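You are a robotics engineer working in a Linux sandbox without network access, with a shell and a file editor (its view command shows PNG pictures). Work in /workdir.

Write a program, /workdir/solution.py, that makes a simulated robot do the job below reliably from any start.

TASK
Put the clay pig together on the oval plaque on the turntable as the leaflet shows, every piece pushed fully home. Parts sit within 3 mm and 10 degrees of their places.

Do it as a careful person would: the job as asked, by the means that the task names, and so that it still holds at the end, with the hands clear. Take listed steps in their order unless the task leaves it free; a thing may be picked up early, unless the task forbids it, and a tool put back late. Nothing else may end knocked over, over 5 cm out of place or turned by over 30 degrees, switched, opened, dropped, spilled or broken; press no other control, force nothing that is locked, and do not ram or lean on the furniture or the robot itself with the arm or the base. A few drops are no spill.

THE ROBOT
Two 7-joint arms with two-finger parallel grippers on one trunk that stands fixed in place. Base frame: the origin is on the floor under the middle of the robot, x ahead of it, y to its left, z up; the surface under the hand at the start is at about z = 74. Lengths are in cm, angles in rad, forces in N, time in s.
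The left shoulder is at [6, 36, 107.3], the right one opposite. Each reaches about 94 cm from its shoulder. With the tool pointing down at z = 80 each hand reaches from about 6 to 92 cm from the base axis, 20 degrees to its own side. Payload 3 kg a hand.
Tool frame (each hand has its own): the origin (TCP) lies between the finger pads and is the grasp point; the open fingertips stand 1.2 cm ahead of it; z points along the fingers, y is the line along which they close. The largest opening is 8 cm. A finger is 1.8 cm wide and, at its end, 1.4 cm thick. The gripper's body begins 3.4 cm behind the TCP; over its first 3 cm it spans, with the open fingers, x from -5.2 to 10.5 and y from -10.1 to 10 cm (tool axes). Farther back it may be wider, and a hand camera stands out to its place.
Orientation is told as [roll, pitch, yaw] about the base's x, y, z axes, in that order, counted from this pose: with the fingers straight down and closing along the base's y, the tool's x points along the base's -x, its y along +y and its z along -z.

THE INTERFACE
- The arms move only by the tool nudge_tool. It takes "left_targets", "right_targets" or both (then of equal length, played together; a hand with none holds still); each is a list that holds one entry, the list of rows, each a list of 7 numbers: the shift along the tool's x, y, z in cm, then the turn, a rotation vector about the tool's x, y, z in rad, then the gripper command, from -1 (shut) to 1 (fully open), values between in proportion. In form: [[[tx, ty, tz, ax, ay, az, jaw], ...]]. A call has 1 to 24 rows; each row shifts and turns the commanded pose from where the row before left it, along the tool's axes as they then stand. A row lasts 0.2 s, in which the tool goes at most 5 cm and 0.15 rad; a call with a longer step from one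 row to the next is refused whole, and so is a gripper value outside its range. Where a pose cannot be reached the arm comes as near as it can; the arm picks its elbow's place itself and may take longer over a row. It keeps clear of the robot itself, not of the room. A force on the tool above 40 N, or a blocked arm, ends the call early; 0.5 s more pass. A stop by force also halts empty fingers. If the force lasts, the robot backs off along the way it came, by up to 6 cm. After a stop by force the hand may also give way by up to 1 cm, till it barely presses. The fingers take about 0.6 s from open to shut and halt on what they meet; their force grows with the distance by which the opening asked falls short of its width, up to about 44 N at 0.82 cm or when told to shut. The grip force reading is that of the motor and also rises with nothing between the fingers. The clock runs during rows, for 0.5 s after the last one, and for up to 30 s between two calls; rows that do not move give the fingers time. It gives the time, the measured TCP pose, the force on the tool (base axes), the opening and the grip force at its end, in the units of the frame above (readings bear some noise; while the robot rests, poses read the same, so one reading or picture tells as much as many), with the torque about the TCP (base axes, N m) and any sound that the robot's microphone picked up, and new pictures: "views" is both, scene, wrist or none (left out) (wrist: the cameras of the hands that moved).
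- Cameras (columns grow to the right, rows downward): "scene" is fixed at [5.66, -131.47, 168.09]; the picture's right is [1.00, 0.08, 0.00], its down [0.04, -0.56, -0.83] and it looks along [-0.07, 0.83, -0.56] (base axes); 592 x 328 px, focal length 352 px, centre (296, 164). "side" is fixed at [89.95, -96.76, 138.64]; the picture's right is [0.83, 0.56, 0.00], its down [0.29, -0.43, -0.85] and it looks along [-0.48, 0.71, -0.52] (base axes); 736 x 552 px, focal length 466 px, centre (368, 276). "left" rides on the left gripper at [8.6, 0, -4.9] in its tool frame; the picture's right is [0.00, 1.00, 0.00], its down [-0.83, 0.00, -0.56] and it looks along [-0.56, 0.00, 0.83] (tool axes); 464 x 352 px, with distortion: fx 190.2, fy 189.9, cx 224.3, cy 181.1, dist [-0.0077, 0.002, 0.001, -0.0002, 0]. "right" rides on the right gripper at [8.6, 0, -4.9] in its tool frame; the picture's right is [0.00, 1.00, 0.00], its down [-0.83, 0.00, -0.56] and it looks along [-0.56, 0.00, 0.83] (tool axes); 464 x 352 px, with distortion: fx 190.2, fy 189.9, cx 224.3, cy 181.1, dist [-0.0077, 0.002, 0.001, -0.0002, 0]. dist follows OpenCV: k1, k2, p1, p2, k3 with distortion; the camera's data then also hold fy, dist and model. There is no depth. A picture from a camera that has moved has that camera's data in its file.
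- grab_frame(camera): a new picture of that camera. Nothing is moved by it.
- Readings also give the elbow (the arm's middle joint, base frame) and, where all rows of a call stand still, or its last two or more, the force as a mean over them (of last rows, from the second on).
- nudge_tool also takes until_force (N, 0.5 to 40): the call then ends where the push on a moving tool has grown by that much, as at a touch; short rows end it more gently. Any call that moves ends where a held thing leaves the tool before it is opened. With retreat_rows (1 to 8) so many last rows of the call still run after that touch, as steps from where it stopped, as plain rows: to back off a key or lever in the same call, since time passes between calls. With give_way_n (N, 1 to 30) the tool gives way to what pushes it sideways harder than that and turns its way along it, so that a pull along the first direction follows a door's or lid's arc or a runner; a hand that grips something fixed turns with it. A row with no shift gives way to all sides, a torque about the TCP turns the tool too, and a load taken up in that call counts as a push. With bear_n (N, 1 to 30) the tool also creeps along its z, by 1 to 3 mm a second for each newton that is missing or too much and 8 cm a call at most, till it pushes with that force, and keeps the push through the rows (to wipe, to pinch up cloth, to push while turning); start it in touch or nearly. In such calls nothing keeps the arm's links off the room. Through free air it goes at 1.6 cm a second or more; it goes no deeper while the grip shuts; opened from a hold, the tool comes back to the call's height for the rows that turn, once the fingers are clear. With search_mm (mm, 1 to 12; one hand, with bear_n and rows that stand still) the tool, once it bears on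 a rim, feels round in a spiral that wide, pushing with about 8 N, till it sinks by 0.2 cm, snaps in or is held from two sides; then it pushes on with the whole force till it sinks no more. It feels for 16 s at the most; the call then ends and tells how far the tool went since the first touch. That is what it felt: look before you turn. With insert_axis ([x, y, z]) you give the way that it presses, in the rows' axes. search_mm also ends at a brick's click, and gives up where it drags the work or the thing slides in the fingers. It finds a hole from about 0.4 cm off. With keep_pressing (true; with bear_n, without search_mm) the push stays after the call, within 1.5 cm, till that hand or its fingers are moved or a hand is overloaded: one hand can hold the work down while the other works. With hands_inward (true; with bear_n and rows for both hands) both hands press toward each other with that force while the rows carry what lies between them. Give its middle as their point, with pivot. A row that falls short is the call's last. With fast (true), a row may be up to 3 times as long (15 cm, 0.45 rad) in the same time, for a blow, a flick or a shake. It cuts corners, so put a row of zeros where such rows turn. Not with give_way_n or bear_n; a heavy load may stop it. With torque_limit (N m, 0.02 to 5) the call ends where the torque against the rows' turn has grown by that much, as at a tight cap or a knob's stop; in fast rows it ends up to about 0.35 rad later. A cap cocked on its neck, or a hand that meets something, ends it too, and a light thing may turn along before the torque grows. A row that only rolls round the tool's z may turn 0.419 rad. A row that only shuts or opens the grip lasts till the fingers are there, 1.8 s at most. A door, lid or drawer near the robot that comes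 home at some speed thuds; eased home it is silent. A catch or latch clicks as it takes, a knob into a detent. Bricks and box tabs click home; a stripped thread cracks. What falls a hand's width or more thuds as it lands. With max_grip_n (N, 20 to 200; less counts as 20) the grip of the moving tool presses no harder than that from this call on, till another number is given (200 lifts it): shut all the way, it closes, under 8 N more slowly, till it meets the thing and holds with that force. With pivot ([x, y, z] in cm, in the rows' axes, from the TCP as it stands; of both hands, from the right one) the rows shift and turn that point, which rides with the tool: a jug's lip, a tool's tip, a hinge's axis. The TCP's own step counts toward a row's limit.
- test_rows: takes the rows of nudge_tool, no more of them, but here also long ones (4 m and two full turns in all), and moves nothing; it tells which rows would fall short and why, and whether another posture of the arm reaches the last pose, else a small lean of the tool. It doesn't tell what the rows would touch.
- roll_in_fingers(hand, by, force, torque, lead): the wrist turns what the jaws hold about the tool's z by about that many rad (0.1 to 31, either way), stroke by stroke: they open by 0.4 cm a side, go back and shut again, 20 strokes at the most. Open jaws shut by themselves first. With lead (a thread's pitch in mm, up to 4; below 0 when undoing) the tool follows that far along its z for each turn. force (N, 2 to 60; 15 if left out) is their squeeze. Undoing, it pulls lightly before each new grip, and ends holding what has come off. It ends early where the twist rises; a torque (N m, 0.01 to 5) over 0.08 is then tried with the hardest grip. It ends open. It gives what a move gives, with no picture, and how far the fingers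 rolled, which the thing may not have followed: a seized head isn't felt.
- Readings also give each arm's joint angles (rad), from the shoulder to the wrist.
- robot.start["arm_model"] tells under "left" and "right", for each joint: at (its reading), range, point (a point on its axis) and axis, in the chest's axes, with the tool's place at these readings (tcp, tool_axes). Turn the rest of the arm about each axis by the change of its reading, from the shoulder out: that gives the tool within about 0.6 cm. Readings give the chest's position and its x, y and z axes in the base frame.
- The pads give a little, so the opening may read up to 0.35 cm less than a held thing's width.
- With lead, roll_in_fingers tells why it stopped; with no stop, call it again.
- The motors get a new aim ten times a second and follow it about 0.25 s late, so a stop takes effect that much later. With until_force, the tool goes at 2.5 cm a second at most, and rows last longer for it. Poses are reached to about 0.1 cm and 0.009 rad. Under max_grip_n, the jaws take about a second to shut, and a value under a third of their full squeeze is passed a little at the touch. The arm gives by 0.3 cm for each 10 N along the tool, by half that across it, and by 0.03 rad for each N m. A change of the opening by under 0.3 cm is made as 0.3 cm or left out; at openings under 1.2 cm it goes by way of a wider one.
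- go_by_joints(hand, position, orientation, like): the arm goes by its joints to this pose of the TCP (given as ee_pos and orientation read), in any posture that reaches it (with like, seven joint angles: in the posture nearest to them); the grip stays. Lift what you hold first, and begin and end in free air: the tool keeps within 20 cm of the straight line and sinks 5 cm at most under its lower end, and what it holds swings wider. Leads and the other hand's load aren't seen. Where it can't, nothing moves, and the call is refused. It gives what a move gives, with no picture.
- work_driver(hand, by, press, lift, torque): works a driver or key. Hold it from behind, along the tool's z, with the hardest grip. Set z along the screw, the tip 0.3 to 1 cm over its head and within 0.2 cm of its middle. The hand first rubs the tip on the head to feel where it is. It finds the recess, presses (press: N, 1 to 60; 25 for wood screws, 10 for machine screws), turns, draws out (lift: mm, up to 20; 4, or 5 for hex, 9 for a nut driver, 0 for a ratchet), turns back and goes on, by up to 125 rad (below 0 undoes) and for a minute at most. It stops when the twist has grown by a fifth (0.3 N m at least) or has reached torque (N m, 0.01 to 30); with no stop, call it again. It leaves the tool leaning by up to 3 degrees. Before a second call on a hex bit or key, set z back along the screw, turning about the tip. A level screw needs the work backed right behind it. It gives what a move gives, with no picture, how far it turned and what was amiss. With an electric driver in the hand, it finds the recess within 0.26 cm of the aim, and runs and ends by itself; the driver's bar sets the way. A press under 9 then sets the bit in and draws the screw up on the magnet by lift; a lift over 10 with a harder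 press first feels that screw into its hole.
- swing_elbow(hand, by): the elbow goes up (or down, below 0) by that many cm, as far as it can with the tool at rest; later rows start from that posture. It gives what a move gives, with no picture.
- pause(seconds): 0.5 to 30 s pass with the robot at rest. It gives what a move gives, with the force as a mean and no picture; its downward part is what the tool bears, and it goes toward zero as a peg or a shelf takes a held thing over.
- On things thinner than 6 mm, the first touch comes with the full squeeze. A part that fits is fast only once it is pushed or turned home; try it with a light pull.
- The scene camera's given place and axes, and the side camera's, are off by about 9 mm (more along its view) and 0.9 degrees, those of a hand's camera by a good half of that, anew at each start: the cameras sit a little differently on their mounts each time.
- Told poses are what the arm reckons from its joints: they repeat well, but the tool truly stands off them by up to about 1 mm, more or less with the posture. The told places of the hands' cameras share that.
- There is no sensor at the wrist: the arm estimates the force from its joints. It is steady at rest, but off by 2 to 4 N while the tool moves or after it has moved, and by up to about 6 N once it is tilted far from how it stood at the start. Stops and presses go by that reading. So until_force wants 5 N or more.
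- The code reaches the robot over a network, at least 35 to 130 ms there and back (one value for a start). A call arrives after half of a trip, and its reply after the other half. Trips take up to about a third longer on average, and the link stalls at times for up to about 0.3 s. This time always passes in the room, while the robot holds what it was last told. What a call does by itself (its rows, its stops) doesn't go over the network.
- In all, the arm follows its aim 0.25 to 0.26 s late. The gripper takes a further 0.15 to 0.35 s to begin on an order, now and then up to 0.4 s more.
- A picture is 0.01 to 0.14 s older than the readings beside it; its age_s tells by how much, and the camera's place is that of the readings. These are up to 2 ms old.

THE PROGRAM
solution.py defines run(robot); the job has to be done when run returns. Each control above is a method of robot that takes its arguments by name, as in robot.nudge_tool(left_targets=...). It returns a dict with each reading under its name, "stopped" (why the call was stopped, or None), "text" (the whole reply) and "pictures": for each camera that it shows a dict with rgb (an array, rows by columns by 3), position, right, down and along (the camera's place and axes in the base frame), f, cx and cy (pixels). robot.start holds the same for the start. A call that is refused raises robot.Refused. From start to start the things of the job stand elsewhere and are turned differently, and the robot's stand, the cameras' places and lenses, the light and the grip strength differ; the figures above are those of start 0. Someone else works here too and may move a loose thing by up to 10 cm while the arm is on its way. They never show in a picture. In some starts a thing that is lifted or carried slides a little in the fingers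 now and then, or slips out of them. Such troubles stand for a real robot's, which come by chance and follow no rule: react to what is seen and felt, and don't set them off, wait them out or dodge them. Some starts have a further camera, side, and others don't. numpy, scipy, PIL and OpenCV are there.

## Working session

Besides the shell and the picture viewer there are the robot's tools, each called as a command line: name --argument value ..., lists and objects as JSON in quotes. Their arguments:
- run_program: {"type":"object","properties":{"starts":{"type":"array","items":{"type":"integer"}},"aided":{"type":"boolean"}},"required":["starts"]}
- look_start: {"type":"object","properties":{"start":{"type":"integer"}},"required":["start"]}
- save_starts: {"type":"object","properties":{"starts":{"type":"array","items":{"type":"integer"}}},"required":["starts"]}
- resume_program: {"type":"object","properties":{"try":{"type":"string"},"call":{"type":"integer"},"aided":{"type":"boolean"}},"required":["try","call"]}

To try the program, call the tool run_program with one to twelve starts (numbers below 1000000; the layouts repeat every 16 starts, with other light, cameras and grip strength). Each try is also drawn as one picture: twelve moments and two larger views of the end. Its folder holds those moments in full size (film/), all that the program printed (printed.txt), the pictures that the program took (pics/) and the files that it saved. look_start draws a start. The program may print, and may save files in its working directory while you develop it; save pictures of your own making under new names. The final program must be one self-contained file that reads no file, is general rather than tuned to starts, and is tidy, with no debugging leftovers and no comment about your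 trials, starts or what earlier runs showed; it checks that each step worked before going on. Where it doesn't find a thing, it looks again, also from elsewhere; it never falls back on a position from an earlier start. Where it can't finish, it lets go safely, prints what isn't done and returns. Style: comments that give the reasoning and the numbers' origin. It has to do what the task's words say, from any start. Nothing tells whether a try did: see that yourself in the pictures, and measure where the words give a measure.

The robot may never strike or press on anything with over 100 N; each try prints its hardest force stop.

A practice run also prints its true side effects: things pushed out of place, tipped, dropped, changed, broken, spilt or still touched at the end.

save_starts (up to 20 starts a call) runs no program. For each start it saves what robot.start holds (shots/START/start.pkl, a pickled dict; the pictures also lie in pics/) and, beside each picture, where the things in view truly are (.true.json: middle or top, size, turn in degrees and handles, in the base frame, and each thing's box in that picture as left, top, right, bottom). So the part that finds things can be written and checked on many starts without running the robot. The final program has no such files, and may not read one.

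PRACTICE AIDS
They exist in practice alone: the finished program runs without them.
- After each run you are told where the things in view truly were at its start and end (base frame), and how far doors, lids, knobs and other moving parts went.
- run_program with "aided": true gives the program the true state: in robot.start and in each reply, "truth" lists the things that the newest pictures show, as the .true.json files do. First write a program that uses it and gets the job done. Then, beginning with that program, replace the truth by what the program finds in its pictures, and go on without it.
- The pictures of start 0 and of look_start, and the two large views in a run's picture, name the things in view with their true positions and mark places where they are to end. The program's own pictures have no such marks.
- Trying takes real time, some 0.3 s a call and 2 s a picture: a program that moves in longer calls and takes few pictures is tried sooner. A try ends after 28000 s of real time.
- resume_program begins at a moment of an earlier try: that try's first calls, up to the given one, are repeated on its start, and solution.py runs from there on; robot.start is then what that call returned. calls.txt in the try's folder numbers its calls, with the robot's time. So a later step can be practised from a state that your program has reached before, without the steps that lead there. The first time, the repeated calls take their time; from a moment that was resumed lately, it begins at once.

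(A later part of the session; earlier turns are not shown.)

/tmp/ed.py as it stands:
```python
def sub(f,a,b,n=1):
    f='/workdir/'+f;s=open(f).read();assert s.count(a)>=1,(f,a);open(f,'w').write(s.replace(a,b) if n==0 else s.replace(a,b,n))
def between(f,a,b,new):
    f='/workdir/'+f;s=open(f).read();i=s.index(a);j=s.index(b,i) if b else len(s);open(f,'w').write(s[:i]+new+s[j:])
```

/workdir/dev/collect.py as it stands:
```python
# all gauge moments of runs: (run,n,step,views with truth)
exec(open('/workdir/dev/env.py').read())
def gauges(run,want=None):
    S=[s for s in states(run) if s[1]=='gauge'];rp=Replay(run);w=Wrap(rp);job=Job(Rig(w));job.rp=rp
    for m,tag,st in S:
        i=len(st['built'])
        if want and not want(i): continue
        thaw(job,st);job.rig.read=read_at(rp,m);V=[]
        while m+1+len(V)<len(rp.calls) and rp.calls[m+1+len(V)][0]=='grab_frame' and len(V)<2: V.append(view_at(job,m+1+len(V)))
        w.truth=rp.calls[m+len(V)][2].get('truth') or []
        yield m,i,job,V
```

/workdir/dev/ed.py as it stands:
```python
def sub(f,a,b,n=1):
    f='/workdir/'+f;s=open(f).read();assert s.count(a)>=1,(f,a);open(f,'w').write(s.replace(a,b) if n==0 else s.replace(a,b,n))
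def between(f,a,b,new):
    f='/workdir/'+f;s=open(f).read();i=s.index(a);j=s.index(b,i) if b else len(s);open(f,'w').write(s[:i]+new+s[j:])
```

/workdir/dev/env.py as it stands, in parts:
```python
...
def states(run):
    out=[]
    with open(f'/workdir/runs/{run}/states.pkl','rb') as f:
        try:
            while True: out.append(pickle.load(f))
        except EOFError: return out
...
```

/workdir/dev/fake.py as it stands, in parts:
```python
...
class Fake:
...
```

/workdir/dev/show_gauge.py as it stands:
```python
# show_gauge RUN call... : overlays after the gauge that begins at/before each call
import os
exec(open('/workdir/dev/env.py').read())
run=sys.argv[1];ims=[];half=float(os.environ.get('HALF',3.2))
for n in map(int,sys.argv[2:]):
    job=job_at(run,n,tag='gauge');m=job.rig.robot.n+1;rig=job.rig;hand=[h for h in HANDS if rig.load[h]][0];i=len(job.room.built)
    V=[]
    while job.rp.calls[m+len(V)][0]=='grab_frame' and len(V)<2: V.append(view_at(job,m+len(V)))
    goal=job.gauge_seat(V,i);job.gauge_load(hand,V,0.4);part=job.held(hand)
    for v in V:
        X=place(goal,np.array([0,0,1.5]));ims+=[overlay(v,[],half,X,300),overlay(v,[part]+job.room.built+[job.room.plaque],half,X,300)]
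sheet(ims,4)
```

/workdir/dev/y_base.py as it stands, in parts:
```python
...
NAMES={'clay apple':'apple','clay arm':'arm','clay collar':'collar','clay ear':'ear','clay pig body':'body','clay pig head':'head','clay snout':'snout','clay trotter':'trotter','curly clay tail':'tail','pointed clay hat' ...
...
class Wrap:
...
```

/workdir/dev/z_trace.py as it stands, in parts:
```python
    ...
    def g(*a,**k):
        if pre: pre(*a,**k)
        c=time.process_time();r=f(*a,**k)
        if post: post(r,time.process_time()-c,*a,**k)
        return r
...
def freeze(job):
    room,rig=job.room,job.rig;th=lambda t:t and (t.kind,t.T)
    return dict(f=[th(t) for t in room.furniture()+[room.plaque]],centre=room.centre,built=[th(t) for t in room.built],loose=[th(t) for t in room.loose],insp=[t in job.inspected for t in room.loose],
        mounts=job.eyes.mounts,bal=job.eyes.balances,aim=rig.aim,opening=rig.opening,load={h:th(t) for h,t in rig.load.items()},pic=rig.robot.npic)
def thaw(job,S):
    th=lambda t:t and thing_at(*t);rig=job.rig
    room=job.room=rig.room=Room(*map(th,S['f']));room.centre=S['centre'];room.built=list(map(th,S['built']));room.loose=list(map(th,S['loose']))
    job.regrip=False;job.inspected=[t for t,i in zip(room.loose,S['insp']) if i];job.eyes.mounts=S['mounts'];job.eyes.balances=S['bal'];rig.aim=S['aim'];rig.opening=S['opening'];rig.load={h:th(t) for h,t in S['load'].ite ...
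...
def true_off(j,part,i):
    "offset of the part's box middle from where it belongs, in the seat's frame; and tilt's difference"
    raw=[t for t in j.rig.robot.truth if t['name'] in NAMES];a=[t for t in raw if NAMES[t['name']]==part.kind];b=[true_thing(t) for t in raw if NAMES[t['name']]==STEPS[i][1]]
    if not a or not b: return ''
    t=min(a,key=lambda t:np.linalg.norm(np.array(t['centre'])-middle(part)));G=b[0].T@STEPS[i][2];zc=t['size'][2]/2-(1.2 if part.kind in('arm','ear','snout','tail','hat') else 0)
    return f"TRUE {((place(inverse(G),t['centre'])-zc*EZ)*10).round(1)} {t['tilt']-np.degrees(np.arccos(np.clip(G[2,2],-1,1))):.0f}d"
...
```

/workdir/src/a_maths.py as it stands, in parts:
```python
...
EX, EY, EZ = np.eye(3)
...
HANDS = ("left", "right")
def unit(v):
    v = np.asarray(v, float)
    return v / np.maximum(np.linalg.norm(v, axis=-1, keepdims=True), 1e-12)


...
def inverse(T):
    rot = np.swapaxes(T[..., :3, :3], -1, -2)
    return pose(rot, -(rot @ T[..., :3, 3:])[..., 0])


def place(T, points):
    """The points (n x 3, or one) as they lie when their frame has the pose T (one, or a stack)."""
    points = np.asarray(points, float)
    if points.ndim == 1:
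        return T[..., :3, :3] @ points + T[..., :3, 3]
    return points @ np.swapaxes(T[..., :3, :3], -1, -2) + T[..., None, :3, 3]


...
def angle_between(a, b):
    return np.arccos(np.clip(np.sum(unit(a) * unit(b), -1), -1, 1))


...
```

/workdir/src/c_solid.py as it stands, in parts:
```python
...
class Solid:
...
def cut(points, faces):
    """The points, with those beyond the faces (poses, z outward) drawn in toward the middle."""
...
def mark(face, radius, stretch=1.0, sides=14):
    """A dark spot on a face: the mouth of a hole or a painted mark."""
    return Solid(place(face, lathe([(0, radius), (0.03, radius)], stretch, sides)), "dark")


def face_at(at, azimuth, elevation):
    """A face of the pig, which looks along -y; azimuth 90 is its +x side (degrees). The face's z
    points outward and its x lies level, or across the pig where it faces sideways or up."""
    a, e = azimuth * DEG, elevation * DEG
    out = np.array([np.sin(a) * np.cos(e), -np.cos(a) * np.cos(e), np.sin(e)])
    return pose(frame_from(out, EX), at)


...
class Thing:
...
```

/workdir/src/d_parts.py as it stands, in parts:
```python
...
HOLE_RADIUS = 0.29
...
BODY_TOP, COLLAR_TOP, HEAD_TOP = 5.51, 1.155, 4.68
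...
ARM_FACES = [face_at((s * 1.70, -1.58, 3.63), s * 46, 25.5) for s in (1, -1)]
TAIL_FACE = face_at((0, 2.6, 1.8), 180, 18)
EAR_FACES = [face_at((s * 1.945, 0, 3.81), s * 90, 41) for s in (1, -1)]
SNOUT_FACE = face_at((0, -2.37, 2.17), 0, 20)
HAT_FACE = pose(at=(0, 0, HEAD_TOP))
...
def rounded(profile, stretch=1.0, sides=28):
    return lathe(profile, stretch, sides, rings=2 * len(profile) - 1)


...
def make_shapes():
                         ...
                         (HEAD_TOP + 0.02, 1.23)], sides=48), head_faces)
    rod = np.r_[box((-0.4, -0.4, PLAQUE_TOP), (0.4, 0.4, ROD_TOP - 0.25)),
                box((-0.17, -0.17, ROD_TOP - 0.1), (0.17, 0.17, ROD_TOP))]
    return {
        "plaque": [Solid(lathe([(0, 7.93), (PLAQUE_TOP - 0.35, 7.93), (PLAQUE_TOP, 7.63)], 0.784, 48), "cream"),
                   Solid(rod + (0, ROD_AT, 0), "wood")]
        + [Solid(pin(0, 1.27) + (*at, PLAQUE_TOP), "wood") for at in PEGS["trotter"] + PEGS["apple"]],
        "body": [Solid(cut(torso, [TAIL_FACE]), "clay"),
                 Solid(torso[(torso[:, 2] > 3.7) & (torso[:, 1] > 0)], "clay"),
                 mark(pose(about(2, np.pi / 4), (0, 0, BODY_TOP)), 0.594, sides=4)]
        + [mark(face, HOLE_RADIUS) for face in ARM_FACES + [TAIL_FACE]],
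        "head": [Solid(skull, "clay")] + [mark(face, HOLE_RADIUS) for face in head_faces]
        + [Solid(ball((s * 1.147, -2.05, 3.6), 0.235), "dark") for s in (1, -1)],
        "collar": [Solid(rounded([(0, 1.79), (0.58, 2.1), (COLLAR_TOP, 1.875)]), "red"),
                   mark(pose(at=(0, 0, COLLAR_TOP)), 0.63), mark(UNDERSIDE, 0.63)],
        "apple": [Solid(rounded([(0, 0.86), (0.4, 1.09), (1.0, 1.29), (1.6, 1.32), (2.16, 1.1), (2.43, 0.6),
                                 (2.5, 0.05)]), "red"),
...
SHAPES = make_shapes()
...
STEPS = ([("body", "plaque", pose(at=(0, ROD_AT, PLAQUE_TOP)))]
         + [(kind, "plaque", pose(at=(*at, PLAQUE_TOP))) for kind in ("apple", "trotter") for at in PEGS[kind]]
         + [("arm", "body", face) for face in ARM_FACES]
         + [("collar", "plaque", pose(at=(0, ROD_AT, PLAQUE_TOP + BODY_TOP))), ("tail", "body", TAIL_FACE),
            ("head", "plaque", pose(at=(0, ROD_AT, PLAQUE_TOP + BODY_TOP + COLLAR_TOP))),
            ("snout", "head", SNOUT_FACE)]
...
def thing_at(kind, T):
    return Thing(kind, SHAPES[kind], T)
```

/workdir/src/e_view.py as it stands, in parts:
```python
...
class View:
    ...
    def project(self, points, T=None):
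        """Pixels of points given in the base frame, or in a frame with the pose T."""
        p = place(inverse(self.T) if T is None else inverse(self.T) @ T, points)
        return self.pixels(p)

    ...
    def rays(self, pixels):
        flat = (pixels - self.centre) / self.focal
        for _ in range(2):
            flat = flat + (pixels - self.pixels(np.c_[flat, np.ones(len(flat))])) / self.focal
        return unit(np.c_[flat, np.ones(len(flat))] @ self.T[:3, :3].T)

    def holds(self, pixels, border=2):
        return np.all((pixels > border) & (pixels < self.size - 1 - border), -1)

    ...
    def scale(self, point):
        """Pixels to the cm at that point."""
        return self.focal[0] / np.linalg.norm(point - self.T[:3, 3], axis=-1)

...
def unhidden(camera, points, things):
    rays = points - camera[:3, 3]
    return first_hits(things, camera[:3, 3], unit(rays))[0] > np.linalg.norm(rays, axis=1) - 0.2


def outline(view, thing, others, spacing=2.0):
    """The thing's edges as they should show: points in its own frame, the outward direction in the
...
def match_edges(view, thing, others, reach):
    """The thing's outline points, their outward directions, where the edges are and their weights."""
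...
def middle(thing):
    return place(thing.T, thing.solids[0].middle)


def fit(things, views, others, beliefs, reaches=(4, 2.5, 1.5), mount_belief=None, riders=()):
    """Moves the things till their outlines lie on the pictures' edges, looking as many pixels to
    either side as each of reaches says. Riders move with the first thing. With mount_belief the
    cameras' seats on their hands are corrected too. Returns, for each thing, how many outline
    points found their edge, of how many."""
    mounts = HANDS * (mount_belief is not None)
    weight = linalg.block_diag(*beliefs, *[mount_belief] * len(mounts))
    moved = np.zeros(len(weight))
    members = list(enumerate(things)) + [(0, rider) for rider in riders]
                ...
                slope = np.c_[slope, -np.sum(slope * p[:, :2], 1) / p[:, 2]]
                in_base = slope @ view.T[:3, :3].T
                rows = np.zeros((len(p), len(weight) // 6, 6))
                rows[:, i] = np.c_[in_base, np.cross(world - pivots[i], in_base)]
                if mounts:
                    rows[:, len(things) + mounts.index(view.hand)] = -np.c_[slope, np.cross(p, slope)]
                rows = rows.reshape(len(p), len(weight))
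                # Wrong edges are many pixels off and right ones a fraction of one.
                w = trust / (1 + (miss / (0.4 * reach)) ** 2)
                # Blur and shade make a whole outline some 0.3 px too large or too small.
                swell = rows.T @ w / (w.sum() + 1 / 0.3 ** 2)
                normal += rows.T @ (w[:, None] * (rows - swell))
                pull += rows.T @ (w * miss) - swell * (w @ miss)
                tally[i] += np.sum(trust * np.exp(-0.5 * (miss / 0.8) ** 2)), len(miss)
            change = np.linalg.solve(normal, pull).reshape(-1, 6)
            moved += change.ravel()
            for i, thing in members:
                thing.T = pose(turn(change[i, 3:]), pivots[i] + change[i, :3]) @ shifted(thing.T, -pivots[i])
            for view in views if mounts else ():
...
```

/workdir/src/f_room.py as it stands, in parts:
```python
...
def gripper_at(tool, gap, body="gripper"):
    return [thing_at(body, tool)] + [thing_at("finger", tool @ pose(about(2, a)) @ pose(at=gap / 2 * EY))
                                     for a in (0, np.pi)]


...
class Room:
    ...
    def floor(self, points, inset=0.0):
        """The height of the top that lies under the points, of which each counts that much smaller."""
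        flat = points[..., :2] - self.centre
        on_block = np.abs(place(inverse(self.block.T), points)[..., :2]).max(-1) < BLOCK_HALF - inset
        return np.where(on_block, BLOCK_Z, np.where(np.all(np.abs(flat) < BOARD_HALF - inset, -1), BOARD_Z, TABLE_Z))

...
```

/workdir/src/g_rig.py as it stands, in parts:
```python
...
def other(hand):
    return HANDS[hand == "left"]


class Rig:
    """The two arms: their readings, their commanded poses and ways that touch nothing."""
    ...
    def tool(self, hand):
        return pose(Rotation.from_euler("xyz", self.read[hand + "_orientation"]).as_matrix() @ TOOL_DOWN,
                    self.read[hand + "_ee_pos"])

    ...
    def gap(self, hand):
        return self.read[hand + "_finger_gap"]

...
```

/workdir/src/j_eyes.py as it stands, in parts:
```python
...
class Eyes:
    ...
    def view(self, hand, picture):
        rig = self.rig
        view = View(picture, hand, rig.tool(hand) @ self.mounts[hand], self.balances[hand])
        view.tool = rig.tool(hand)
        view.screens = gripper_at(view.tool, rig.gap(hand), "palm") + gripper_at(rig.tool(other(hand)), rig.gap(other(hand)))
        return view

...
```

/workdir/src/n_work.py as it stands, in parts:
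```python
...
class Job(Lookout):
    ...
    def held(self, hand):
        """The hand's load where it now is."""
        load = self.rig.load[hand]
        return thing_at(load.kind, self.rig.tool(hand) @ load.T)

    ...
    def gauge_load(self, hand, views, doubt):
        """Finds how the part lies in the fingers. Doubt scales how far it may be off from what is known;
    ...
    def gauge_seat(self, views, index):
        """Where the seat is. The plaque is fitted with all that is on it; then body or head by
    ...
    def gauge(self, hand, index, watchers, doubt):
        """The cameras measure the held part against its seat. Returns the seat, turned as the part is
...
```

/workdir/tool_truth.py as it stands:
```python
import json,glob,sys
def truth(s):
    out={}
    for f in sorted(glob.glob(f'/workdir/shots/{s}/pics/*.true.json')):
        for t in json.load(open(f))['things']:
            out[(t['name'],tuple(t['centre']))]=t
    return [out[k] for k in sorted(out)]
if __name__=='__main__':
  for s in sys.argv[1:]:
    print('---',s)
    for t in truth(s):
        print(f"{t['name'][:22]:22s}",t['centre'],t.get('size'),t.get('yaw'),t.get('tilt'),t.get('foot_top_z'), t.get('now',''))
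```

View /workdir/v/a.png

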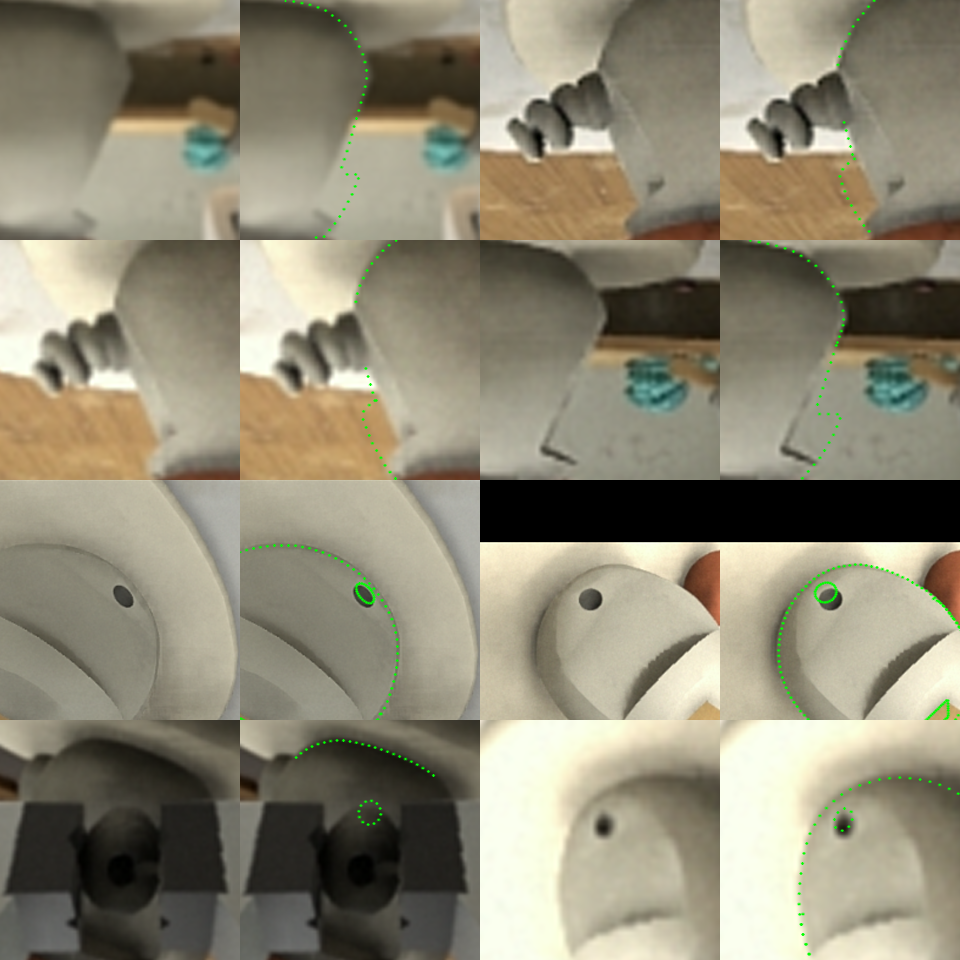

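```bash
cd /workdir && cat src/c_solid.py | sed -n 1,87p | grep -A14 -E "^def (face_at|cut|mark)"; cat > /tmp/b.py <<'EOF'
exec(open('/workdir/dev/collect.py').read())
out=[]
for run in ['017_start1','017_start2','017_start3','017_start6','017_start9']:
    last=None
    for m,i,job,V in gauges(run,lambda i:i>=1):
        if i==last or (run[-1] in '39' and i>=7 and m>{'3':430,'9':612}[run[-1]]): continue
        last=i;job.gauge_seat(V,i)
        if job.pig_share[0]<.45: continue
        hand=[h for h in HANDS if job.rig.load[h]][0];job.gauge_load(hand,V,1)
        out.append((run,m,i,V,[(t.kind,t.T) for t in [job.room.plaque]+job.room.built],(job.held(hand).kind,job.held(hand).T),job.pig_share[0]))
pickle.dump(out,open('/tmp/pigs.pkl','wb'));print(len(out),np.array([o[-1] for o in out]))
EOF
python3 /tmp/b.py
```

```text
def cut(points, faces):
    """The points, with those beyond the faces (poses, z outward) drawn in toward the middle."""
    centre = points.mean(0)
    for face in faces:
        over = (points - centre) @ face[:3, 2] / ((face[:3, 3] - centre) @ face[:3, 2])
        points = centre + (points - centre) / np.maximum(over, 1)[:, None]
    return points


def mark(face, radius, stretch=1.0, sides=14):
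    """A dark spot on a face: the mouth of a hole or a painted mark."""
    return Solid(place(face, lathe([(0, radius), (0.03, radius)], stretch, sides)), "dark")


def face_at(at, azimuth, elevation):
    """A face of the pig, which looks along -y; azimuth 90 is its +x side (degrees). The face's z
    points outward and its x lies level, or across the pig where it faces sideways or up."""
    a, e = azimuth * DEG, elevation * DEG
    out = np.array([np.sin(a) * np.cos(e), -np.cos(a) * np.cos(e), np.sin(e)])
    return pose(frame_from(out, EX), at)


@dataclass(eq=False)
class Thing:
    kind: str
    solids: list
    T: np.ndarray


33 [0.48 0.48 0.51 0.49 0.55 0.47 0.58 0.58 0.58 0.55 0.51 0.52 0.48 0.5  0.47 0.51 0.56 0.6  0.5  0.51 0.46 0.48 0.47 0.51 0.53 0.47 0.61 0.49 0.48 0.57 0.63 0.51 0.68]
```

```bash
cd /workdir && cat > /tmp/c.py <<'EOF'
exec(open('/workdir/dev/env.py').read())
from scipy.optimize import minimize
D=pickle.load(open('/tmp/pigs.pkl','rb'))
prof=[(0, 1.85), (0.6, 2.49), (1.4, 2.77), (2.3, 2.79), (3.3, 2.70), (4.4, 2.35),(BODY_TOP, 1.58)]
torso=cut(rounded(prof,sides=48),ARM_FACES)
def body(y,z,e,R):
    F=face_at((0,y,z),180,e);p=place(inverse(F),torso)
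    return [Solid(cut(torso,[F]),'clay'),Solid(torso[(np.linalg.norm(p[:,:2],axis=1)>R)&(torso[:,2]>z)&(torso[:,1]>0)],'clay'),mark(F,HOLE_RADIUS)],F
# hole by triangulation of blobs
A=np.zeros((3,3));b=np.zeros(3);L=[]
for run,m,i,V,th,held,sh in D:
    T=th[1][1];things=[thing_at(*t) for t in th+[held]]
    for v in V:
        if i>7: continue
        F=T@face_at((0,2.55,2.0),180,26);u=unit(place(inverse(F),v.T[:3,3]))
        if u[2]<.3 or not unhidden(v.T,place(F,np.array([[0,0,.1]])),things+v.screens)[0]: continue
        c=v.project(F[:3,3][None])[0];r=int(v.scale(F[:3,3])*.6)+1
        if not v.holds(c[None],r+2)[0]: continue
        x,y=c.round().astype(int);g=v.rgb[y-r:y+r+1,x-r:x+r+1].mean(2);w=np.clip(np.median(g)*.8-g,0,None)
        if w.sum()<30: continue
        yy,xx=np.mgrid[-r:r+1,-r:r+1];px=np.array([[x+(w*xx).sum()/w.sum(),y+(w*yy).sum()/w.sum()]]);d=v.rays(px)[0]@T[:3,:3];o=place(inverse(T),v.T[:3,3]);M=(np.eye(3)-np.outer(d,d))
        A+=M;b+=M@o;L.append((M,o,run,m,u,v.scale(F[:3,3])))
h=np.linalg.solve(A,b);print('hole',h)
for M,o,run,m,u,s in L: print(run,m,u,round(s),(M@(o-h)*10).round(1))
def cost(p):
    S,F=body(*p);c=0
    for run,m,i,V,th,held,sh in D:
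        things=[thing_at(*t) for t in th+[held]];B=Thing('body',S[:2],th[1][1])
        for v in V:
            u=unit(place(inverse(B.T@F),v.T[:3,3]))
            if abs(u[2])>.35: continue
            pts,n,e,t=match_edges(v,B,[x for x in things if x.kind!='body'],2)
            if len(pts):
                k=(pts[:,1]>.8)&(pts[:,2]>1.2)&(abs(pts[:,0])<2);miss=np.sum((e-v.project(pts,B.T))*n,1);c+=np.sum((t*np.exp(-.5*(miss/.7)**2)-.3)[k])
    return -c
r=minimize(cost,[2.55,2.0,26,2.9],method='Nelder-Mead',options=dict(initial_simplex=np.array([2.55,2.0,26,2.9])+np.r_[np.zeros((1,4)),np.diag([.1,.001,3,.3])],maxfev=90));print(r.x,r.fun,cost([2.6,1.8,18,2.2]))
EOF
python3 /tmp/c.py
```

```text
hole [-0.    2.55  2.  ]
017_start1 97 [-0.12 -0.75  0.65] 21 [ 0.3  0.5 -0.1]
017_start1 142 [ 0.32 -0.8   0.52] 21 [-0.1  0.1  0. ]
017_start1 142 [ 0.55 -0.39  0.74] 7 [-0.   0.1 -0.1]
017_start2 97 [-0.08 -0.8   0.59] 24 [ 0.3  0.5 -0.1]
017_start2 142 [ 0.31 -0.87  0.38] 22 [-0.2 -0.   0.1]
017_start2 142 [ 0.54 -0.39  0.74] 7 [-0.   0.1 -0.1]
017_start2 335 [-0.3  -0.86  0.4 ] 20 [ 0.2 -0.4  0.1]
017_start2 474 [-0.32 -0.55  0.77] 26 [-0.2 -0.6  0.3]
017_start3 108 [-0.05 -0.72  0.69] 27 [ 0.2  0.2 -0. ]
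017_start3 156 [ 0.43 -0.83  0.35] 23 [-0.4 -0.1  0.2]
017_start3 156 [ 0.54 -0.39  0.74] 7 [ 0.2  0.1 -0.2]
017_start3 243 [ 0.17 -0.76  0.63] 7 [-0.2  0.5 -0.1]
017_start6 161 [ 0.35 -0.84  0.41] 21 [ 0.1  0.1 -0. ]
017_start6 161 [ 0.55 -0.4   0.73] 7 [ 0.2  0.  -0.2]
017_start6 329 [-0.24 -0.85  0.47] 22 [0.1 0.1 0. ]
017_start6 444 [ 0.18 -0.87  0.45] 20 [-0.5 -0.3  0.1]
017_start9 162 [ 0.27 -0.82  0.51] 21 [-0.2 -0.4  0.1]
017_start9 162 [ 0.54 -0.39  0.74] 7 [ 0.1 -0.  -0.1]
017_start9 324 [-0.27 -0.8   0.53] 24 [ 0.1 -0.4  0.1]
[ 2.58  2.   26.31  2.75] -17.177704099398664 107.64994394171688
```

```bash
cd /workdir && python3 - <<'EOF'
exec(open('/workdir/dev/ed.py').read())
sub('src/d_parts.py','TAIL_FACE = face_at((0, 2.6, 1.8), 180, 18)','TAIL_FACE = face_at((0, 2.56, 2.0), 180, 26)')
sub('src/d_parts.py','Solid(torso[(torso[:, 2] > 3.7) & (torso[:, 1] > 0)], "clay"),','Solid(torso[place(inverse(TAIL_FACE), torso)[:, 1] < -2.7], "clay"),')
EOF
python3 - <<'EOF'
exec(open('/workdir/dev/env.py').read())
print(TAIL_FACE, SHAPES['body'][1].points.min(0),SHAPES['body'][1].points.max(0))
EOF
```

```text
[[ 1.    0.    0.    0.  ]
 [-0.    0.44  0.9   2.56]
 [-0.   -0.9   0.44  2.  ]
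 [ 0.    0.    0.    1.  ]] [-2.57 -2.76  2.78] [2.57 2.03 5.51]
```

```bash
cd /workdir && python3 - <<'EOF'
exec(open('/workdir/dev/ed.py').read())
sub('src/d_parts.py','Solid(torso[place(inverse(TAIL_FACE), torso)[:, 1] < -2.7], "clay"),','Solid(torso[(place(inverse(TAIL_FACE), torso)[:, 1] < -2.7) & (torso[:, 1] > 0)], "clay"),')
EOF
python3 /tmp/b.py; cat > /tmp/d.py <<'EOF'
exec(open('/workdir/dev/env.py').read())
D=pickle.load(open('/tmp/pigs.pkl','rb'))
FACES=[('body',f,4+k) for k,f in enumerate(ARM_FACES)]+[('head',SNOUT_FACE,9),('head',EAR_FACES[0],10),('head',EAR_FACES[1],11),('head',HAT_FACE,12)]
for kind,F0,upto in FACES:
  A=np.zeros((3,3));b=np.zeros(3);L=[]
  for run,m,i,V,th,held,sh in D:
    if i>upto or kind not in dict(th): continue
    T=dict(th)[kind];things=[thing_at(*t) for t in th+[held]]
    for v in V:
        F=T@F0;u=unit(place(inverse(F),v.T[:3,3]))
        if u[2]<.3 or not unhidden(v.T,place(F,np.array([[0,0,.1]])),things+v.screens)[0]: continue
        c=v.project(F[:3,3][None])[0];r=int(v.scale(F[:3,3])*.5)+1
        if not v.holds(c[None],r+2)[0]: continue
        x,y=c.round().astype(int);g=v.rgb[y-r:y+r+1,x-r:x+r+1].mean(2);w=np.clip(np.median(g)*.8-g,0,None)
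        if w.sum()<30: continue
        yy,xx=np.mgrid[-r:r+1,-r:r+1];px=np.array([[x+(w*xx).sum()/w.sum(),y+(w*yy).sum()/w.sum()]]);d=v.rays(px)[0]@F[:3,:3];o=place(inverse(F),v.T[:3,3]);L.append((o-d*o[2]/d[2])[:2]*10)
  print(kind,upto,len(L),np.median(L,0),np.std(L,0))
# residuals by kind and height
import collections
R=collections.defaultdict(list)
for run,m,i,V,th,held,sh in D:
    things=[thing_at(*t) for t in th+[held]]
    for v in V:
        for t in things:
            pts,n,e,tr=match_edges(v,t,[x for x in things if x is not t],2.5)
            if not len(pts): continue
            miss=np.sum((e-v.project(pts,t.T))*n,1);sc=v.scale(place(t.T,pts));col=outline(v,t,[x for x in things if x is not t])[2]
            for p,mi,s,w,c in zip(pts,miss,sc,tr,col): R[t.kind+('*' if t is things[-1] else ''),c,int(np.floor(p[2]*2+.5))].append((mi/s*10,w,mi))
for k in sorted({k[:2] for k in R}):
    s=''
    for z in sorted(z for a,c,z in R if (a,c)==k):
        a=np.array(R[(*k,z)]);g=a[a[:,1]>.5]
        if len(g)>25: s+=f' {z/2:g}:{np.median(g[:,0]):+.1f}({len(g)/len(a):.1f})'
    print(*k,s)
EOF
python3 /tmp/d.py
```

```text
35 [0.51 0.51 0.46 0.55 0.5  0.56 0.49 0.58 0.58 0.59 0.57 0.51 0.55 0.5  0.51 0.48 0.51 0.58 0.6  0.52 0.54 0.47 0.49 0.47 0.46 0.52 0.53 0.47 0.61 0.5  0.49 0.57 0.64
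 0.51 0.69]
body 4 8 [ 0.25 -0.2 ] [0.58 0.47]
body 5 16 [-0.   -0.28] [0.38 1.  ]
head 9 1 [0.16 0.09] [0. 0.]
head 10 0 nan nan
head 11 3 [-0.12  0.3 ] [0.24 0.15]
head 12 3 [0.09 0.29] [0.24 0.06]
apple dark  2.5:+0.1(1.0) 3:+0.1(1.0)
apple red  0:-0.3(1.0) 0.5:+0.4(1.0) 1:+0.3(1.0) 1.5:+0.0(1.0) 2:+0.1(1.0) 2.5:+0.2(1.0)
apple* dark  2.5:+0.0(1.0) 3:+0.0(1.0)
apple* red  0:-0.1(1.0) 0.5:+0.3(1.0) 2:+0.0(1.0) 2.5:-0.2(1.0)
arm clay  0.5:+0.1(0.7) 1:+0.5(0.8) 1.5:+0.5(0.7) 2:+0.4(0.7) 2.5:+0.4(0.7) 3:+0.8(0.6)
arm* clay  0:-0.2(0.9) 0.5:-0.1(1.0) 2.5:+0.0(0.9) 3:-0.1(1.0)
arm* wood  -1:+0.1(1.0) -0.5:+0.1(1.0) 0:-0.0(1.0)
body clay  0:+0.6(1.0) 0.5:+0.8(0.9) 1:+0.1(0.7) 1.5:+0.1(0.4) 2:+0.2(0.5) 2.5:+0.2(0.7) 3:+0.1(0.6) 3.5:+0.1(0.6) 4:+0.1(0.7) 4.5:+0.4(0.6) 5:+0.4(0.4) 5.5:+0.1(0.6)
body dark  2:-0.1(1.0) 2.5:+0.2(1.0) 3.5:+0.1(1.0) 4:-0.0(1.0) 5.5:+0.2(0.6)
collar dark  1:-0.0(0.9)
collar red  0:-0.2(1.0) 0.5:-0.0(0.9) 1:-0.0(1.0)
collar* dark  1:-0.1(1.0)
collar* red  0:-0.4(1.0) 0.5:-0.1(1.0) 1:-0.3(1.0)
ear clay 
hat* red 
hat* white 
hat* wood 
head clay  0:-0.3(1.0) 1:+0.2(1.0) 1.5:+0.4(1.0) 2:+0.3(1.0) 2.5:+0.2(1.0) 3:-0.1(0.9) 3.5:-0.1(0.9) 4:+0.0(0.9) 4.5:+0.4(0.8)
head dark  3.5:+0.0(1.0) 4:-0.1(0.9) 4.5:-0.1(0.9)
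head* clay  0:-0.8(1.0) 0.5:+0.0(1.0) 1:+0.2(1.0) 4:-0.4(1.0) 4.5:+0.1(1.0)
head* dark  3.5:+0.0(1.0) 4:+0.0(1.0) 4.5:-0.2(1.0)
plaque cream  0:-0.2(0.9) 0.5:+1.2(0.9) 1:+0.1(0.3) 1.5:+0.4(0.3)
plaque wood  1.5:-0.0(1.0) 2:-0.0(1.0) 2.5:+0.0(1.0) 7:-0.1(1.0) 7.5:-0.2(1.0) 8:-0.2(1.0) 8.5:-0.2(1.0) 9:-0.2(1.0) 9.5:-0.2(1.0) 10:-0.1(1.0)
snout clay  1.5:+0.6(1.0)
snout dark 
snout* clay  0:-0.1(0.9) 1.5:+0.0(1.0)
snout* dark  1.5:-0.1(1.0)
snout* wood  -1:-0.1(1.0)
tail clay  2:-1.1(0.7)
tail* clay  0:+0.2(1.0) 2:-0.1(1.0)
tail* wood  -1:+0.1(1.0) -0.5:+0.1(1.0) 0:+0.3(1.0)
trotter clay  0:+0.5(1.0) 0.5:+0.7(0.6) 1:+0.3(0.6) 1.5:+0.2(0.6) 2:+0.4(0.7)
trotter* clay  0:+0.2(1.0) 0.5:+0.4(1.0) 1:+0.1(0.7) 1.5:-0.0(1.0) 2:+0.3(1.0)
trotter* dark 
numpy/_core/fromnumeric.py:3860: RuntimeWarning: Mean of empty slice.
  return _methods._mean(a, axis=axis, dtype=dtype,
numpy/_core/_methods.py:144: RuntimeWarning: invalid value encountered in scalar divide
  ret = ret.dtype.type(ret / rcount)
numpy/_core/_methods.py:222: RuntimeWarning: Degrees of freedom <= 0 for slice
  ret = _var(a, axis=axis, dtype=dtype, out=out, ddof=ddof,
numpy/_core/_methods.py:180: RuntimeWarning: invalid value encountered in divide
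  arrmean = um.true_divide(arrmean, div, out=arrmean,
numpy/_core/_methods.py:214: RuntimeWarning: invalid value encountered in scalar divide
  ret = ret.dtype.type(ret / rcount)
```

```bash
cd /workdir && ./lg 017_start6 150 175 -v | grep -E "OFF|load" | cut -c1-170 | head -9;  HALF=3 python3 dev/show_gauge.py 017_start6 162 165 266
```

```text
load [0.74 0.05 1.6] [0.05 -0.01 -1] [err trotter [2.2 1.8 1.7] 3d x1]
load [0.85 0.03 1.82] [0.04 -0.01 -1] [err trotter [4.1 0.3 2.7] 1d x0]
OFF [-1.2 1.5 30.8] [1 -0 -1] 0.5s n2 pig [0.5 649] [err plaque [-0.4 0.7 0.2] 0d x1] TRUE [-1.2 -2.8 28.3] 2d
load [0.85 0.03 1.84] [0.04 -0.01 -1] [err trotter [4.1 0.8 2.4] 1d x0]
OFF [-0.8 0.1 16.5] [0 0 -0] 0.3s n2 pig [0.48 576] [err plaque [-0.3 0.9 0.2] 0d x1] TRUE [-0.2 -3.8 14.3] 1d
load [0.85 0.02 1.85] [0.03 -0.01 -1] [err trotter [3.9 0 2.5] 1d x0]
OFF [0.8 -0.1 16.6] [-0 -0 -0] 0.3s n2 pig [0.5 562] [err plaque [-0.4 0.6 0.2] 0d x1] TRUE [0.8 -3.8 14.3] 1d
load [0.84 0.01 1.85] [0.03 -0.01 -1] [err trotter [3.9 0.8 2.3] 1d x1]
OFF [-1 -0 16.3] [0 0 0] 0.2s n2 pig [0.49 574] [err plaque [-0.3 0.7 0.2] 0d x1] TRUE [-0.2 -3.8 14.3] 1d
```

View /workdir/v/a.png

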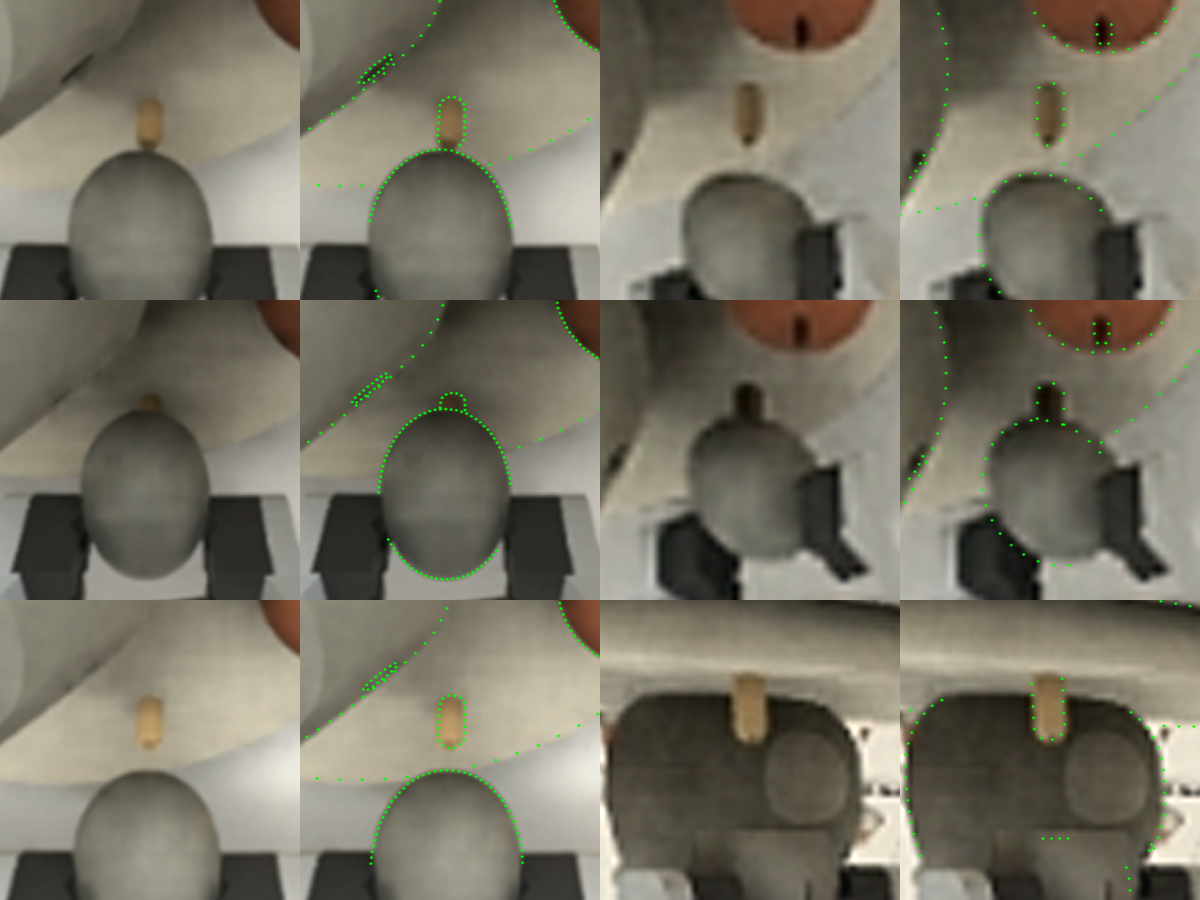

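```bash
cd /workdir && cat > dev/mk_bench.py <<'EOF'
exec(open('/workdir/dev/collect.py').read())
out=[]
for run in sys.argv[1:]:
    adv=[s[0] for s in states(run) if s[1]=='advance'];last=None
    for m,i,job,V in gauges(run):
        a=max(x for x in adv if x<=m)
        if a!=last: out.append(dict(run=run,i=i,state=freeze(job),seq=[]));last=a
        if len(out[-1]['seq'])<3: out[-1]['seq'].append((m,job.rig.read,V,job.rig.robot.truth))
for o in out:
    for m,read,V,tr in o['seq']:
        for v in V: v.rgb=v.rgb.astype(np.float16);v.screens=[];v.truth=None
pickle.dump(out,open('/tmp/bench.pkl','wb'));print(len(out))
EOF
cat > dev/bench.py <<'EOF'
exec(open('/workdir/dev/env.py').read())
import collections,copy,re
B=pickle.load(open('/tmp/bench.pkl','rb'))
def bench(verbose=False,kinds=None):
    R=collections.defaultdict(list);w=Wrap(Fake(0));job=Job(Rig(w))
    for o in B:
        i=o['i']
        if kinds and STEPS[i][0] not in kinds: continue
        thaw(job,copy.deepcopy(o['state']));rig=job.rig;hand=[h for h in HANDS if rig.load[h]][0];line=''
        for k,(m,read,V,tr) in enumerate(o['seq']):
            rig.read=read;w.truth=tr;W=[]
            for v in V:
                v=copy.copy(v);v.rgb=v.rgb.astype(np.float32);v.screens=gripper_at(v.tool,rig.gap(v.hand),'palm')+gripper_at(rig.tool(other(v.hand)),rig.gap(other(v.hand)));W.append(v)
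            it=iter(W);job.eyes.take=lambda h:next(it)
            goal,off=job.gauge(hand,i,[v.hand for v in W],1 if k==0 else .4);part=job.held(hand)
            t=true_off(j=job,part=part,i=i)
            if not t: continue
            G=job.goal(i);zc={'body':2.75,'apple':1.45,'trotter':1.1,'arm':.92,'collar':.58,'tail':.5,'head':2.35,'snout':.13,'ear':.75,'hat':1.02}[part.kind]
            mine=(place(inverse(G)@goal@off,zc*EZ)-zc*EZ)*10;true=np.array(re.findall(r'-?\d+\.?\d*',t)[:3],float);e=mine-true
            line+=f' {e.round(1)}'
            if k==1 and job.pig_share[0]>.35: R[part.kind].append(e)
        if verbose: print(o['run'][-6:],o['seq'][0][0],STEPS[i][0],f'{np.degrees(angle_between(*[v.T[:3,3]-middle(part) for v in W])):.0f}' if len(W)>1 else '-',line)
    A=np.concatenate(list(R.values()))
    print(' '.join(f'{k}:{np.sqrt(np.mean(np.array(v)[:,:2]**2)*2):.1f}/{np.linalg.norm(np.array(v)[:,:2],axis=1).max():.1f}' for k,v in R.items()),f'| all {np.sqrt(np.mean(A[:,:2]**2)*2):.2f} z {np.sqrt(np.mean(A[:,2]**2)):.2f}')
if __name__=='__main__': bench('-v' in sys.argv)
EOF
python3 dev/mk_bench.py 017_start{1,2,3,6,7,9} && time python3 dev/bench.py -v
```

```text
53
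start1 53 body 63  [ 0.1 -0.6 -0.4] [-0.5  0.6  0.2] [-0.6  0.   0.1]
start1 97 apple 142  [ 0.1  0.5 -0.6] [ 0.4 -0.3 -1.2] [ 0.  -0.8 -1.5]
start1 142 trotter 20  [-0.2  1.8 -0.6] [-0.6  1.8 -0.1] [-0.2  1.3 -0.4]
start1 233 trotter 27  [ 0.2  0.9 -0.7] [-0.6  1.1 -1. ] [-0.5  1.5 -0.4]
start2 59 body 64  [-0.  -0.5 -0.1] [-0.1  0.1 -0. ] [ 0.3  0.  -0.4]
start2 97 apple 143  [ 0.2 -0.3 -0.4] [ 0.4  0.1 -1.2] [ 0.1 -0.8 -0.7]
start2 142 trotter 22  [-0.   1.2  0.1] [-0.6  1.2 -0. ] [-0.8  1.6 -0.2]
start2 335 trotter 126  [-1.2  1.  -0.5] [-1.   0.2 -0.4] [-1.   1.  -0.7]
start2 379 arm 51  [-0.7 -0.5 -0.2] [-1.2  0.5 -0.5] [-0.9  0.  -0.4]
start2 474 arm 158  [-1.2  0.5 -0.7] [-0.5  0.4  0.8] [-0.5  0.2  0.1]
start2 520 collar 49  [-0.5 -1.1 -0.9] [-0.8 -0.9 -0.6] [-0.7 -1.  -0.5]
start2 560 tail 93  [-1.6  1.2  0.1] [-0.6  1.2  0.5] [-2.   0.7  1.1]
start2 627 head 126  [-0.2  0.2 -1.1] [ 0.1  1.2 -1.4] [-0.1  0.3 -0.6]
start2 702 snout 152  [ 0.2  0.8 -0.6] [ 0.1  1.1 -0.3] [ 0.8  0.9 -0.3]
start3 70 body 72  [ 0.6 -0.4  1.1] [-0.1 -0.1  0.7] [ 0.2 -0.2 -0.5]
start3 108 apple 150  [ 0.2 -0.4 -0.3] [ 0.4 -0.9 -0.3] [ 0.2 -0.6 -1.2]
start3 156 trotter 17  [ 0.4  1.6 -0.1] [ 0.2  1.8 -0. ] [ 0.2  1.9 -0. ]
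start3 243 trotter 18  [0.7 0.6 0.2] [ 0.2  0.2 -0.1] [1.  0.4 0.4]
start3 293 arm 60  [ 1.4  0.2 -0. ] [-0.  -0.2  0.3] [ 0.4 -0.3  0.3]
start3 353 arm 143  [-0.4  0.1  0.2] [-0.5 -0.1 -0.6] [-0.9  0.1 -0.2]
start3 388 collar 28  [-0.1  0.1 -1.1] [-0.4  0.1 -0.9] [ 0.6  1.  -0.7]
start3 423 tail 78  [-2.3  1.  -0.1] [-2.3  0.3 -0.1] [-2.4  0.4  0.1]
start3 500 tail 85  [-7.8  0.7  0.1] [-6.6 -0.4 -0.7] [-7.3  0.2 -0.4]
start3 567 tail 67  [-2.3 -0.5  0.1] [-0.1 -0.4 -0.5] [ 0.5 -2.  -5.3]
start6 54 body 63  [-0.5  0.1 -0.1] [ 1.  -0.   0.3] [-0.1  0.1 -0.6]
start6 111 apple 139  [ 1.2  0.4 -0.8] [ 0.6 -0.5 -0.7] [-0.6  0.  -1.2]
start6 161 trotter 22  [0.2 4.  2.5] [-0.3  3.8  2.3] [0.2 3.7 2.3]
start6 265 trotter 130  [0.9 3.1 1.5] [0.5 2.5 0.7] [-0.7  3.3  1.1]
start6 329 trotter 133  [ 0.2  1.4 -0.7] [-0.2  1.7 -0.4] [-0.8  1.8 -1.1]
start6 390 arm 20  [-0.  -0.  -0.1] [ 0.6 -0.1 -0.6] [-0.4  0.1 -0.3]
start6 444 arm 150  [ 1.3  1.  -0.8] [ 0.6  0.6 -1.1] [ 0.8  1.2 -1.4]
start6 501 collar 42  [ 0.  -1.   0.3] [ 0.2 -0.2 -0.8] [ 0.  -0.4 -0.8]
start6 540 tail 98  [-0.3 -0.2 -0.1] [ 1.1 -0.3 -0.7] [-1.  -1.  -2.1]
start6 606 head 140  [ 0.5 -0.9 -0. ] [ 0.2 -1.2 -0.4] [-0.  -0.7 -0.6]
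start6 642 snout 23  [ 0.1  1.2 -0.4] [ 0.4  0.4 -0.7] [ 0.4  1.2 -0.7]
start6 692 ear 131  [ 0.3 -1.5  0.8] [0.6 1.  0.7] [1.4 0.3 0.8]
start6 754 ear 116  [0.3 1.8 0.7] [0.3 0.7 0.9] [0.8 0.7 0.6]
start6 792 hat 144  [-0.   0.4  1.1] [-0.   1.2  0.8] [-0.4  0.2  0.4]
start7 70 body 93  [ 0.6  0.1 -0.9] [ 0.2 -0.6 -0.4] [ 0.3 -0.4 -0.8]
start9 58 body 64  [ 0.6  0.1 -0.5] [-0.1  0.8 -0.1] [ 0.1  0.8 -0.9]
start9 116 apple 32  [ 0.6 -0.3 -0.3] [ 0.   0.1 -0.6] [ 0.1  0.6 -1.2]
start9 162 trotter 22  [ 0.4  0.8 -0.5] [ 0.9  0.3 -0.7] [ 0.3  0.9 -0.6]
start9 324 trotter 151  [-0.7 -2.2  0.1]
start9 406 trotter 130  [-0.   0.3 -0.9] [-0.6  0.8 -0.9] [-1.   1.3 -1.1]
start9 478 arm 120  [ 0.1 -0.3  0.6] [-0.2 -0.3  0.3] [ 0.1 -1.1 -0.1]
start9 540 arm 47  [ 0.4  0.1 -0.3] [ 0.1 -0.1 -0.1] [-0.4 -0.  -0. ]
start9 573 collar 35  [ 0.3 -0.6 -1. ] [ 0.1 -0.5 -0.4] [-0.  -0.  -0.4]
start9 609 tail 114  [-1.1  0.3  0.8] [-1.1 -0.2  0.5] [-1.8  0.1 -0.2]
start9 702 tail 77  [47.3 18.5 38. ] [43.7 18.2 36.8] [44.4 17.4 34.8]
start9 760 head 141  [17.1 16.9 -0.8] [17.7 13.1 -1.1] [15.2 12.5 -0.4]
start9 856 head 38  [ 9.1 -2.1 -1.4] [ 4.4 -2.4  0.1] [ 3.6 -0.8  1.1]
start9 939 head 148  [ 0.4 -0.9 -1. ] [ 0.5 -0.3 -1.6] [ 0.4  0.  -1.4]
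start9 1016 head 51  [ 0.4  1.2 -1.6] [-0.6  0.6 -2. ] [-0.2  0.5 -2.3]
body:0.7/1.0 apple:0.6/1.0 trotter:1.8/3.8 arm:0.7/1.3 collar:0.7/1.2 tail:3.0/6.6 head:1.2/1.2 snout:0.9/1.1 ear:1.1/1.1 hat:1.2/1.2 | all 1.54 z 0.71
real	1m2.220s
user	1m2.241s
sys	0m0.120s
```

```bash
cd /workdir && python3 - <<'EOF'
exec(open('/workdir/dev/env.py').read())
from tool_truth import truth
for t in {t['name']:t for t in truth(0)}.values():
    if t['name'] in NAMES:
        P=np.concatenate([s.points for s in SHAPES[NAMES[t['name']]]]);print(t['name'],t['size'],np.ptp(P,axis=0))
EOF
grep -A12 "^def lathe" src/c_solid.py
```

```text
clay apple [2.6, 2.6, 2.4] [2.66 2.66 3.  ]
clay arm [1.6, 1.6, 4.1] [1.73 1.73 4.26]
clay collar [4.0, 4.0, 1.1] [4.2  4.2  1.22]
clay ear [2.1, 1.2, 3.9] [2.18 1.2  3.94]
clay pig body [5.5, 5.4, 5.5] [5.6  5.57 5.54]
clay pig head [5.3, 5.2, 4.6] [5.46 5.3  4.71]
clay snout [2.2, 2.2, 2.7] [2.29 2.29 2.71]
clay trotter [2.3, 3.1, 2.1] [2.42 3.3  2.23]
curly clay tail [1.4, 1.4, 3.5] [1.33 1.33 3.41]
oval clay plaque [15.9, 12.4, 10.0] [15.86 12.43 10.  ]
pointed clay hat [1.8, 1.8, 4.1] [1.8  1.8  4.49]
def lathe(profile, stretch=1.0, sides=28, rings=0):
    """Points of a shape turned about z from (height, radius) pairs; stretch scales its y."""
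    z, r = np.array(profile, float).T
    if rings:
        steps = np.linspace(0, len(z) - 1, rings)
        z, r = interpolate.CubicSpline(np.arange(len(z)), np.c_[z, r])(steps).T
    a = 2 * np.pi * np.arange(sides) / sides
    return np.stack([np.outer(r, np.cos(a)), stretch * np.outer(r, np.sin(a)),
                     np.outer(z, np.ones(sides))], -1).reshape(-1, 3)


def ball(at, radii):
    a = np.linspace(0.15, np.pi - 0.15, 7)
```

```bash
cd /workdir && cat > /tmp/e.py <<'EOF'
__name__='x';exec(open('/workdir/dev/bench.py').read())
B=[o for o in B if not(o['run'][-1]=='9' and o['seq'][0][0]>700 or o['run'][-1]=='3' and o['seq'][0][0]>490 or o['seq'][0][0]==324)]
for o in B: o['seq']=o['seq'][:2]
src=open('/workdir/src/e_view.py').read()
def variant(S0,SW):
    s=src.replace("w = trust / (1 + (miss / (0.4 * reach)) ** 2)",f"scale=view.scale(pivots[i]);w = trust / (1 + (miss / (0.4 * reach)) ** 2)/(1+(scale/{S0})**3)").replace("1 / 0.3 ** 2",f"1/(0.3**2+({SW}*scale)**2)")
    exec(s[s.index('def fit('):],globals());print(S0,SW,end=' ');bench(kinds=K)
K=None
for a in eval(sys.argv[1]): variant(*a)
EOF
export OPENBLAS_NUM_THREADS=1; (python3 /tmp/e.py "[(1000,0),(1000,.04),(20,.04)]" & python3 /tmp/e.py "[(12,0),(12,.04),(8,.04)]"; wait)
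```

```text
1000 0 body:0.7/1.0 apple:0.6/1.0 trotter:1.8/3.8 arm:0.7/1.3 collar:0.7/1.2 tail:1.6/2.3 head:1.2/1.2 snout:0.9/1.1 ear:1.1/1.1 hat:1.2/1.2 | all 1.21 z 0.72
1000 0.04 body:0.7/1.0 apple:0.6/1.0 trotter:1.7/3.0 arm:0.7/1.3 collar:0.8/1.4 tail:1.6/2.3 head:1.2/1.2 snout:0.9/1.1 ear:1.2/1.2 hat:1.2/1.2 | all 1.16 z 0.67
20 0.04 body:0.7/1.0 apple:0.6/0.9 trotter:1.7/3.0 arm:0.7/1.4 collar:0.8/1.4 tail:1.6/2.3 head:1.2/1.2 snout:0.9/1.2 ear:0.8/0.8 hat:1.2/1.2 | all 1.17 z 0.66
12 0 body:0.7/1.0 apple:0.5/0.7 trotter:1.6/2.9 arm:0.7/1.4 collar:0.8/1.2 tail:1.6/2.2 head:1.2/1.3 snout:1.0/1.1 ear:0.8/0.8 hat:1.2/1.2 | all 1.13 z 0.68
12 0.04 body:0.7/1.0 apple:0.6/0.7 trotter:1.4/2.5 arm:0.7/1.4 collar:0.8/1.3 tail:1.5/2.2 head:1.3/1.4 snout:1.0/1.2 ear:0.8/0.8 hat:1.2/1.2 | all 1.04 z 0.64
8 0.04 body:0.7/1.0 apple:0.5/0.8 trotter:1.7/3.4 arm:0.8/1.5 collar:0.7/1.1 tail:1.4/2.0 head:1.4/1.6 snout:1.0/1.1 hat:1.3/1.3 | all 1.15 z 0.68
```

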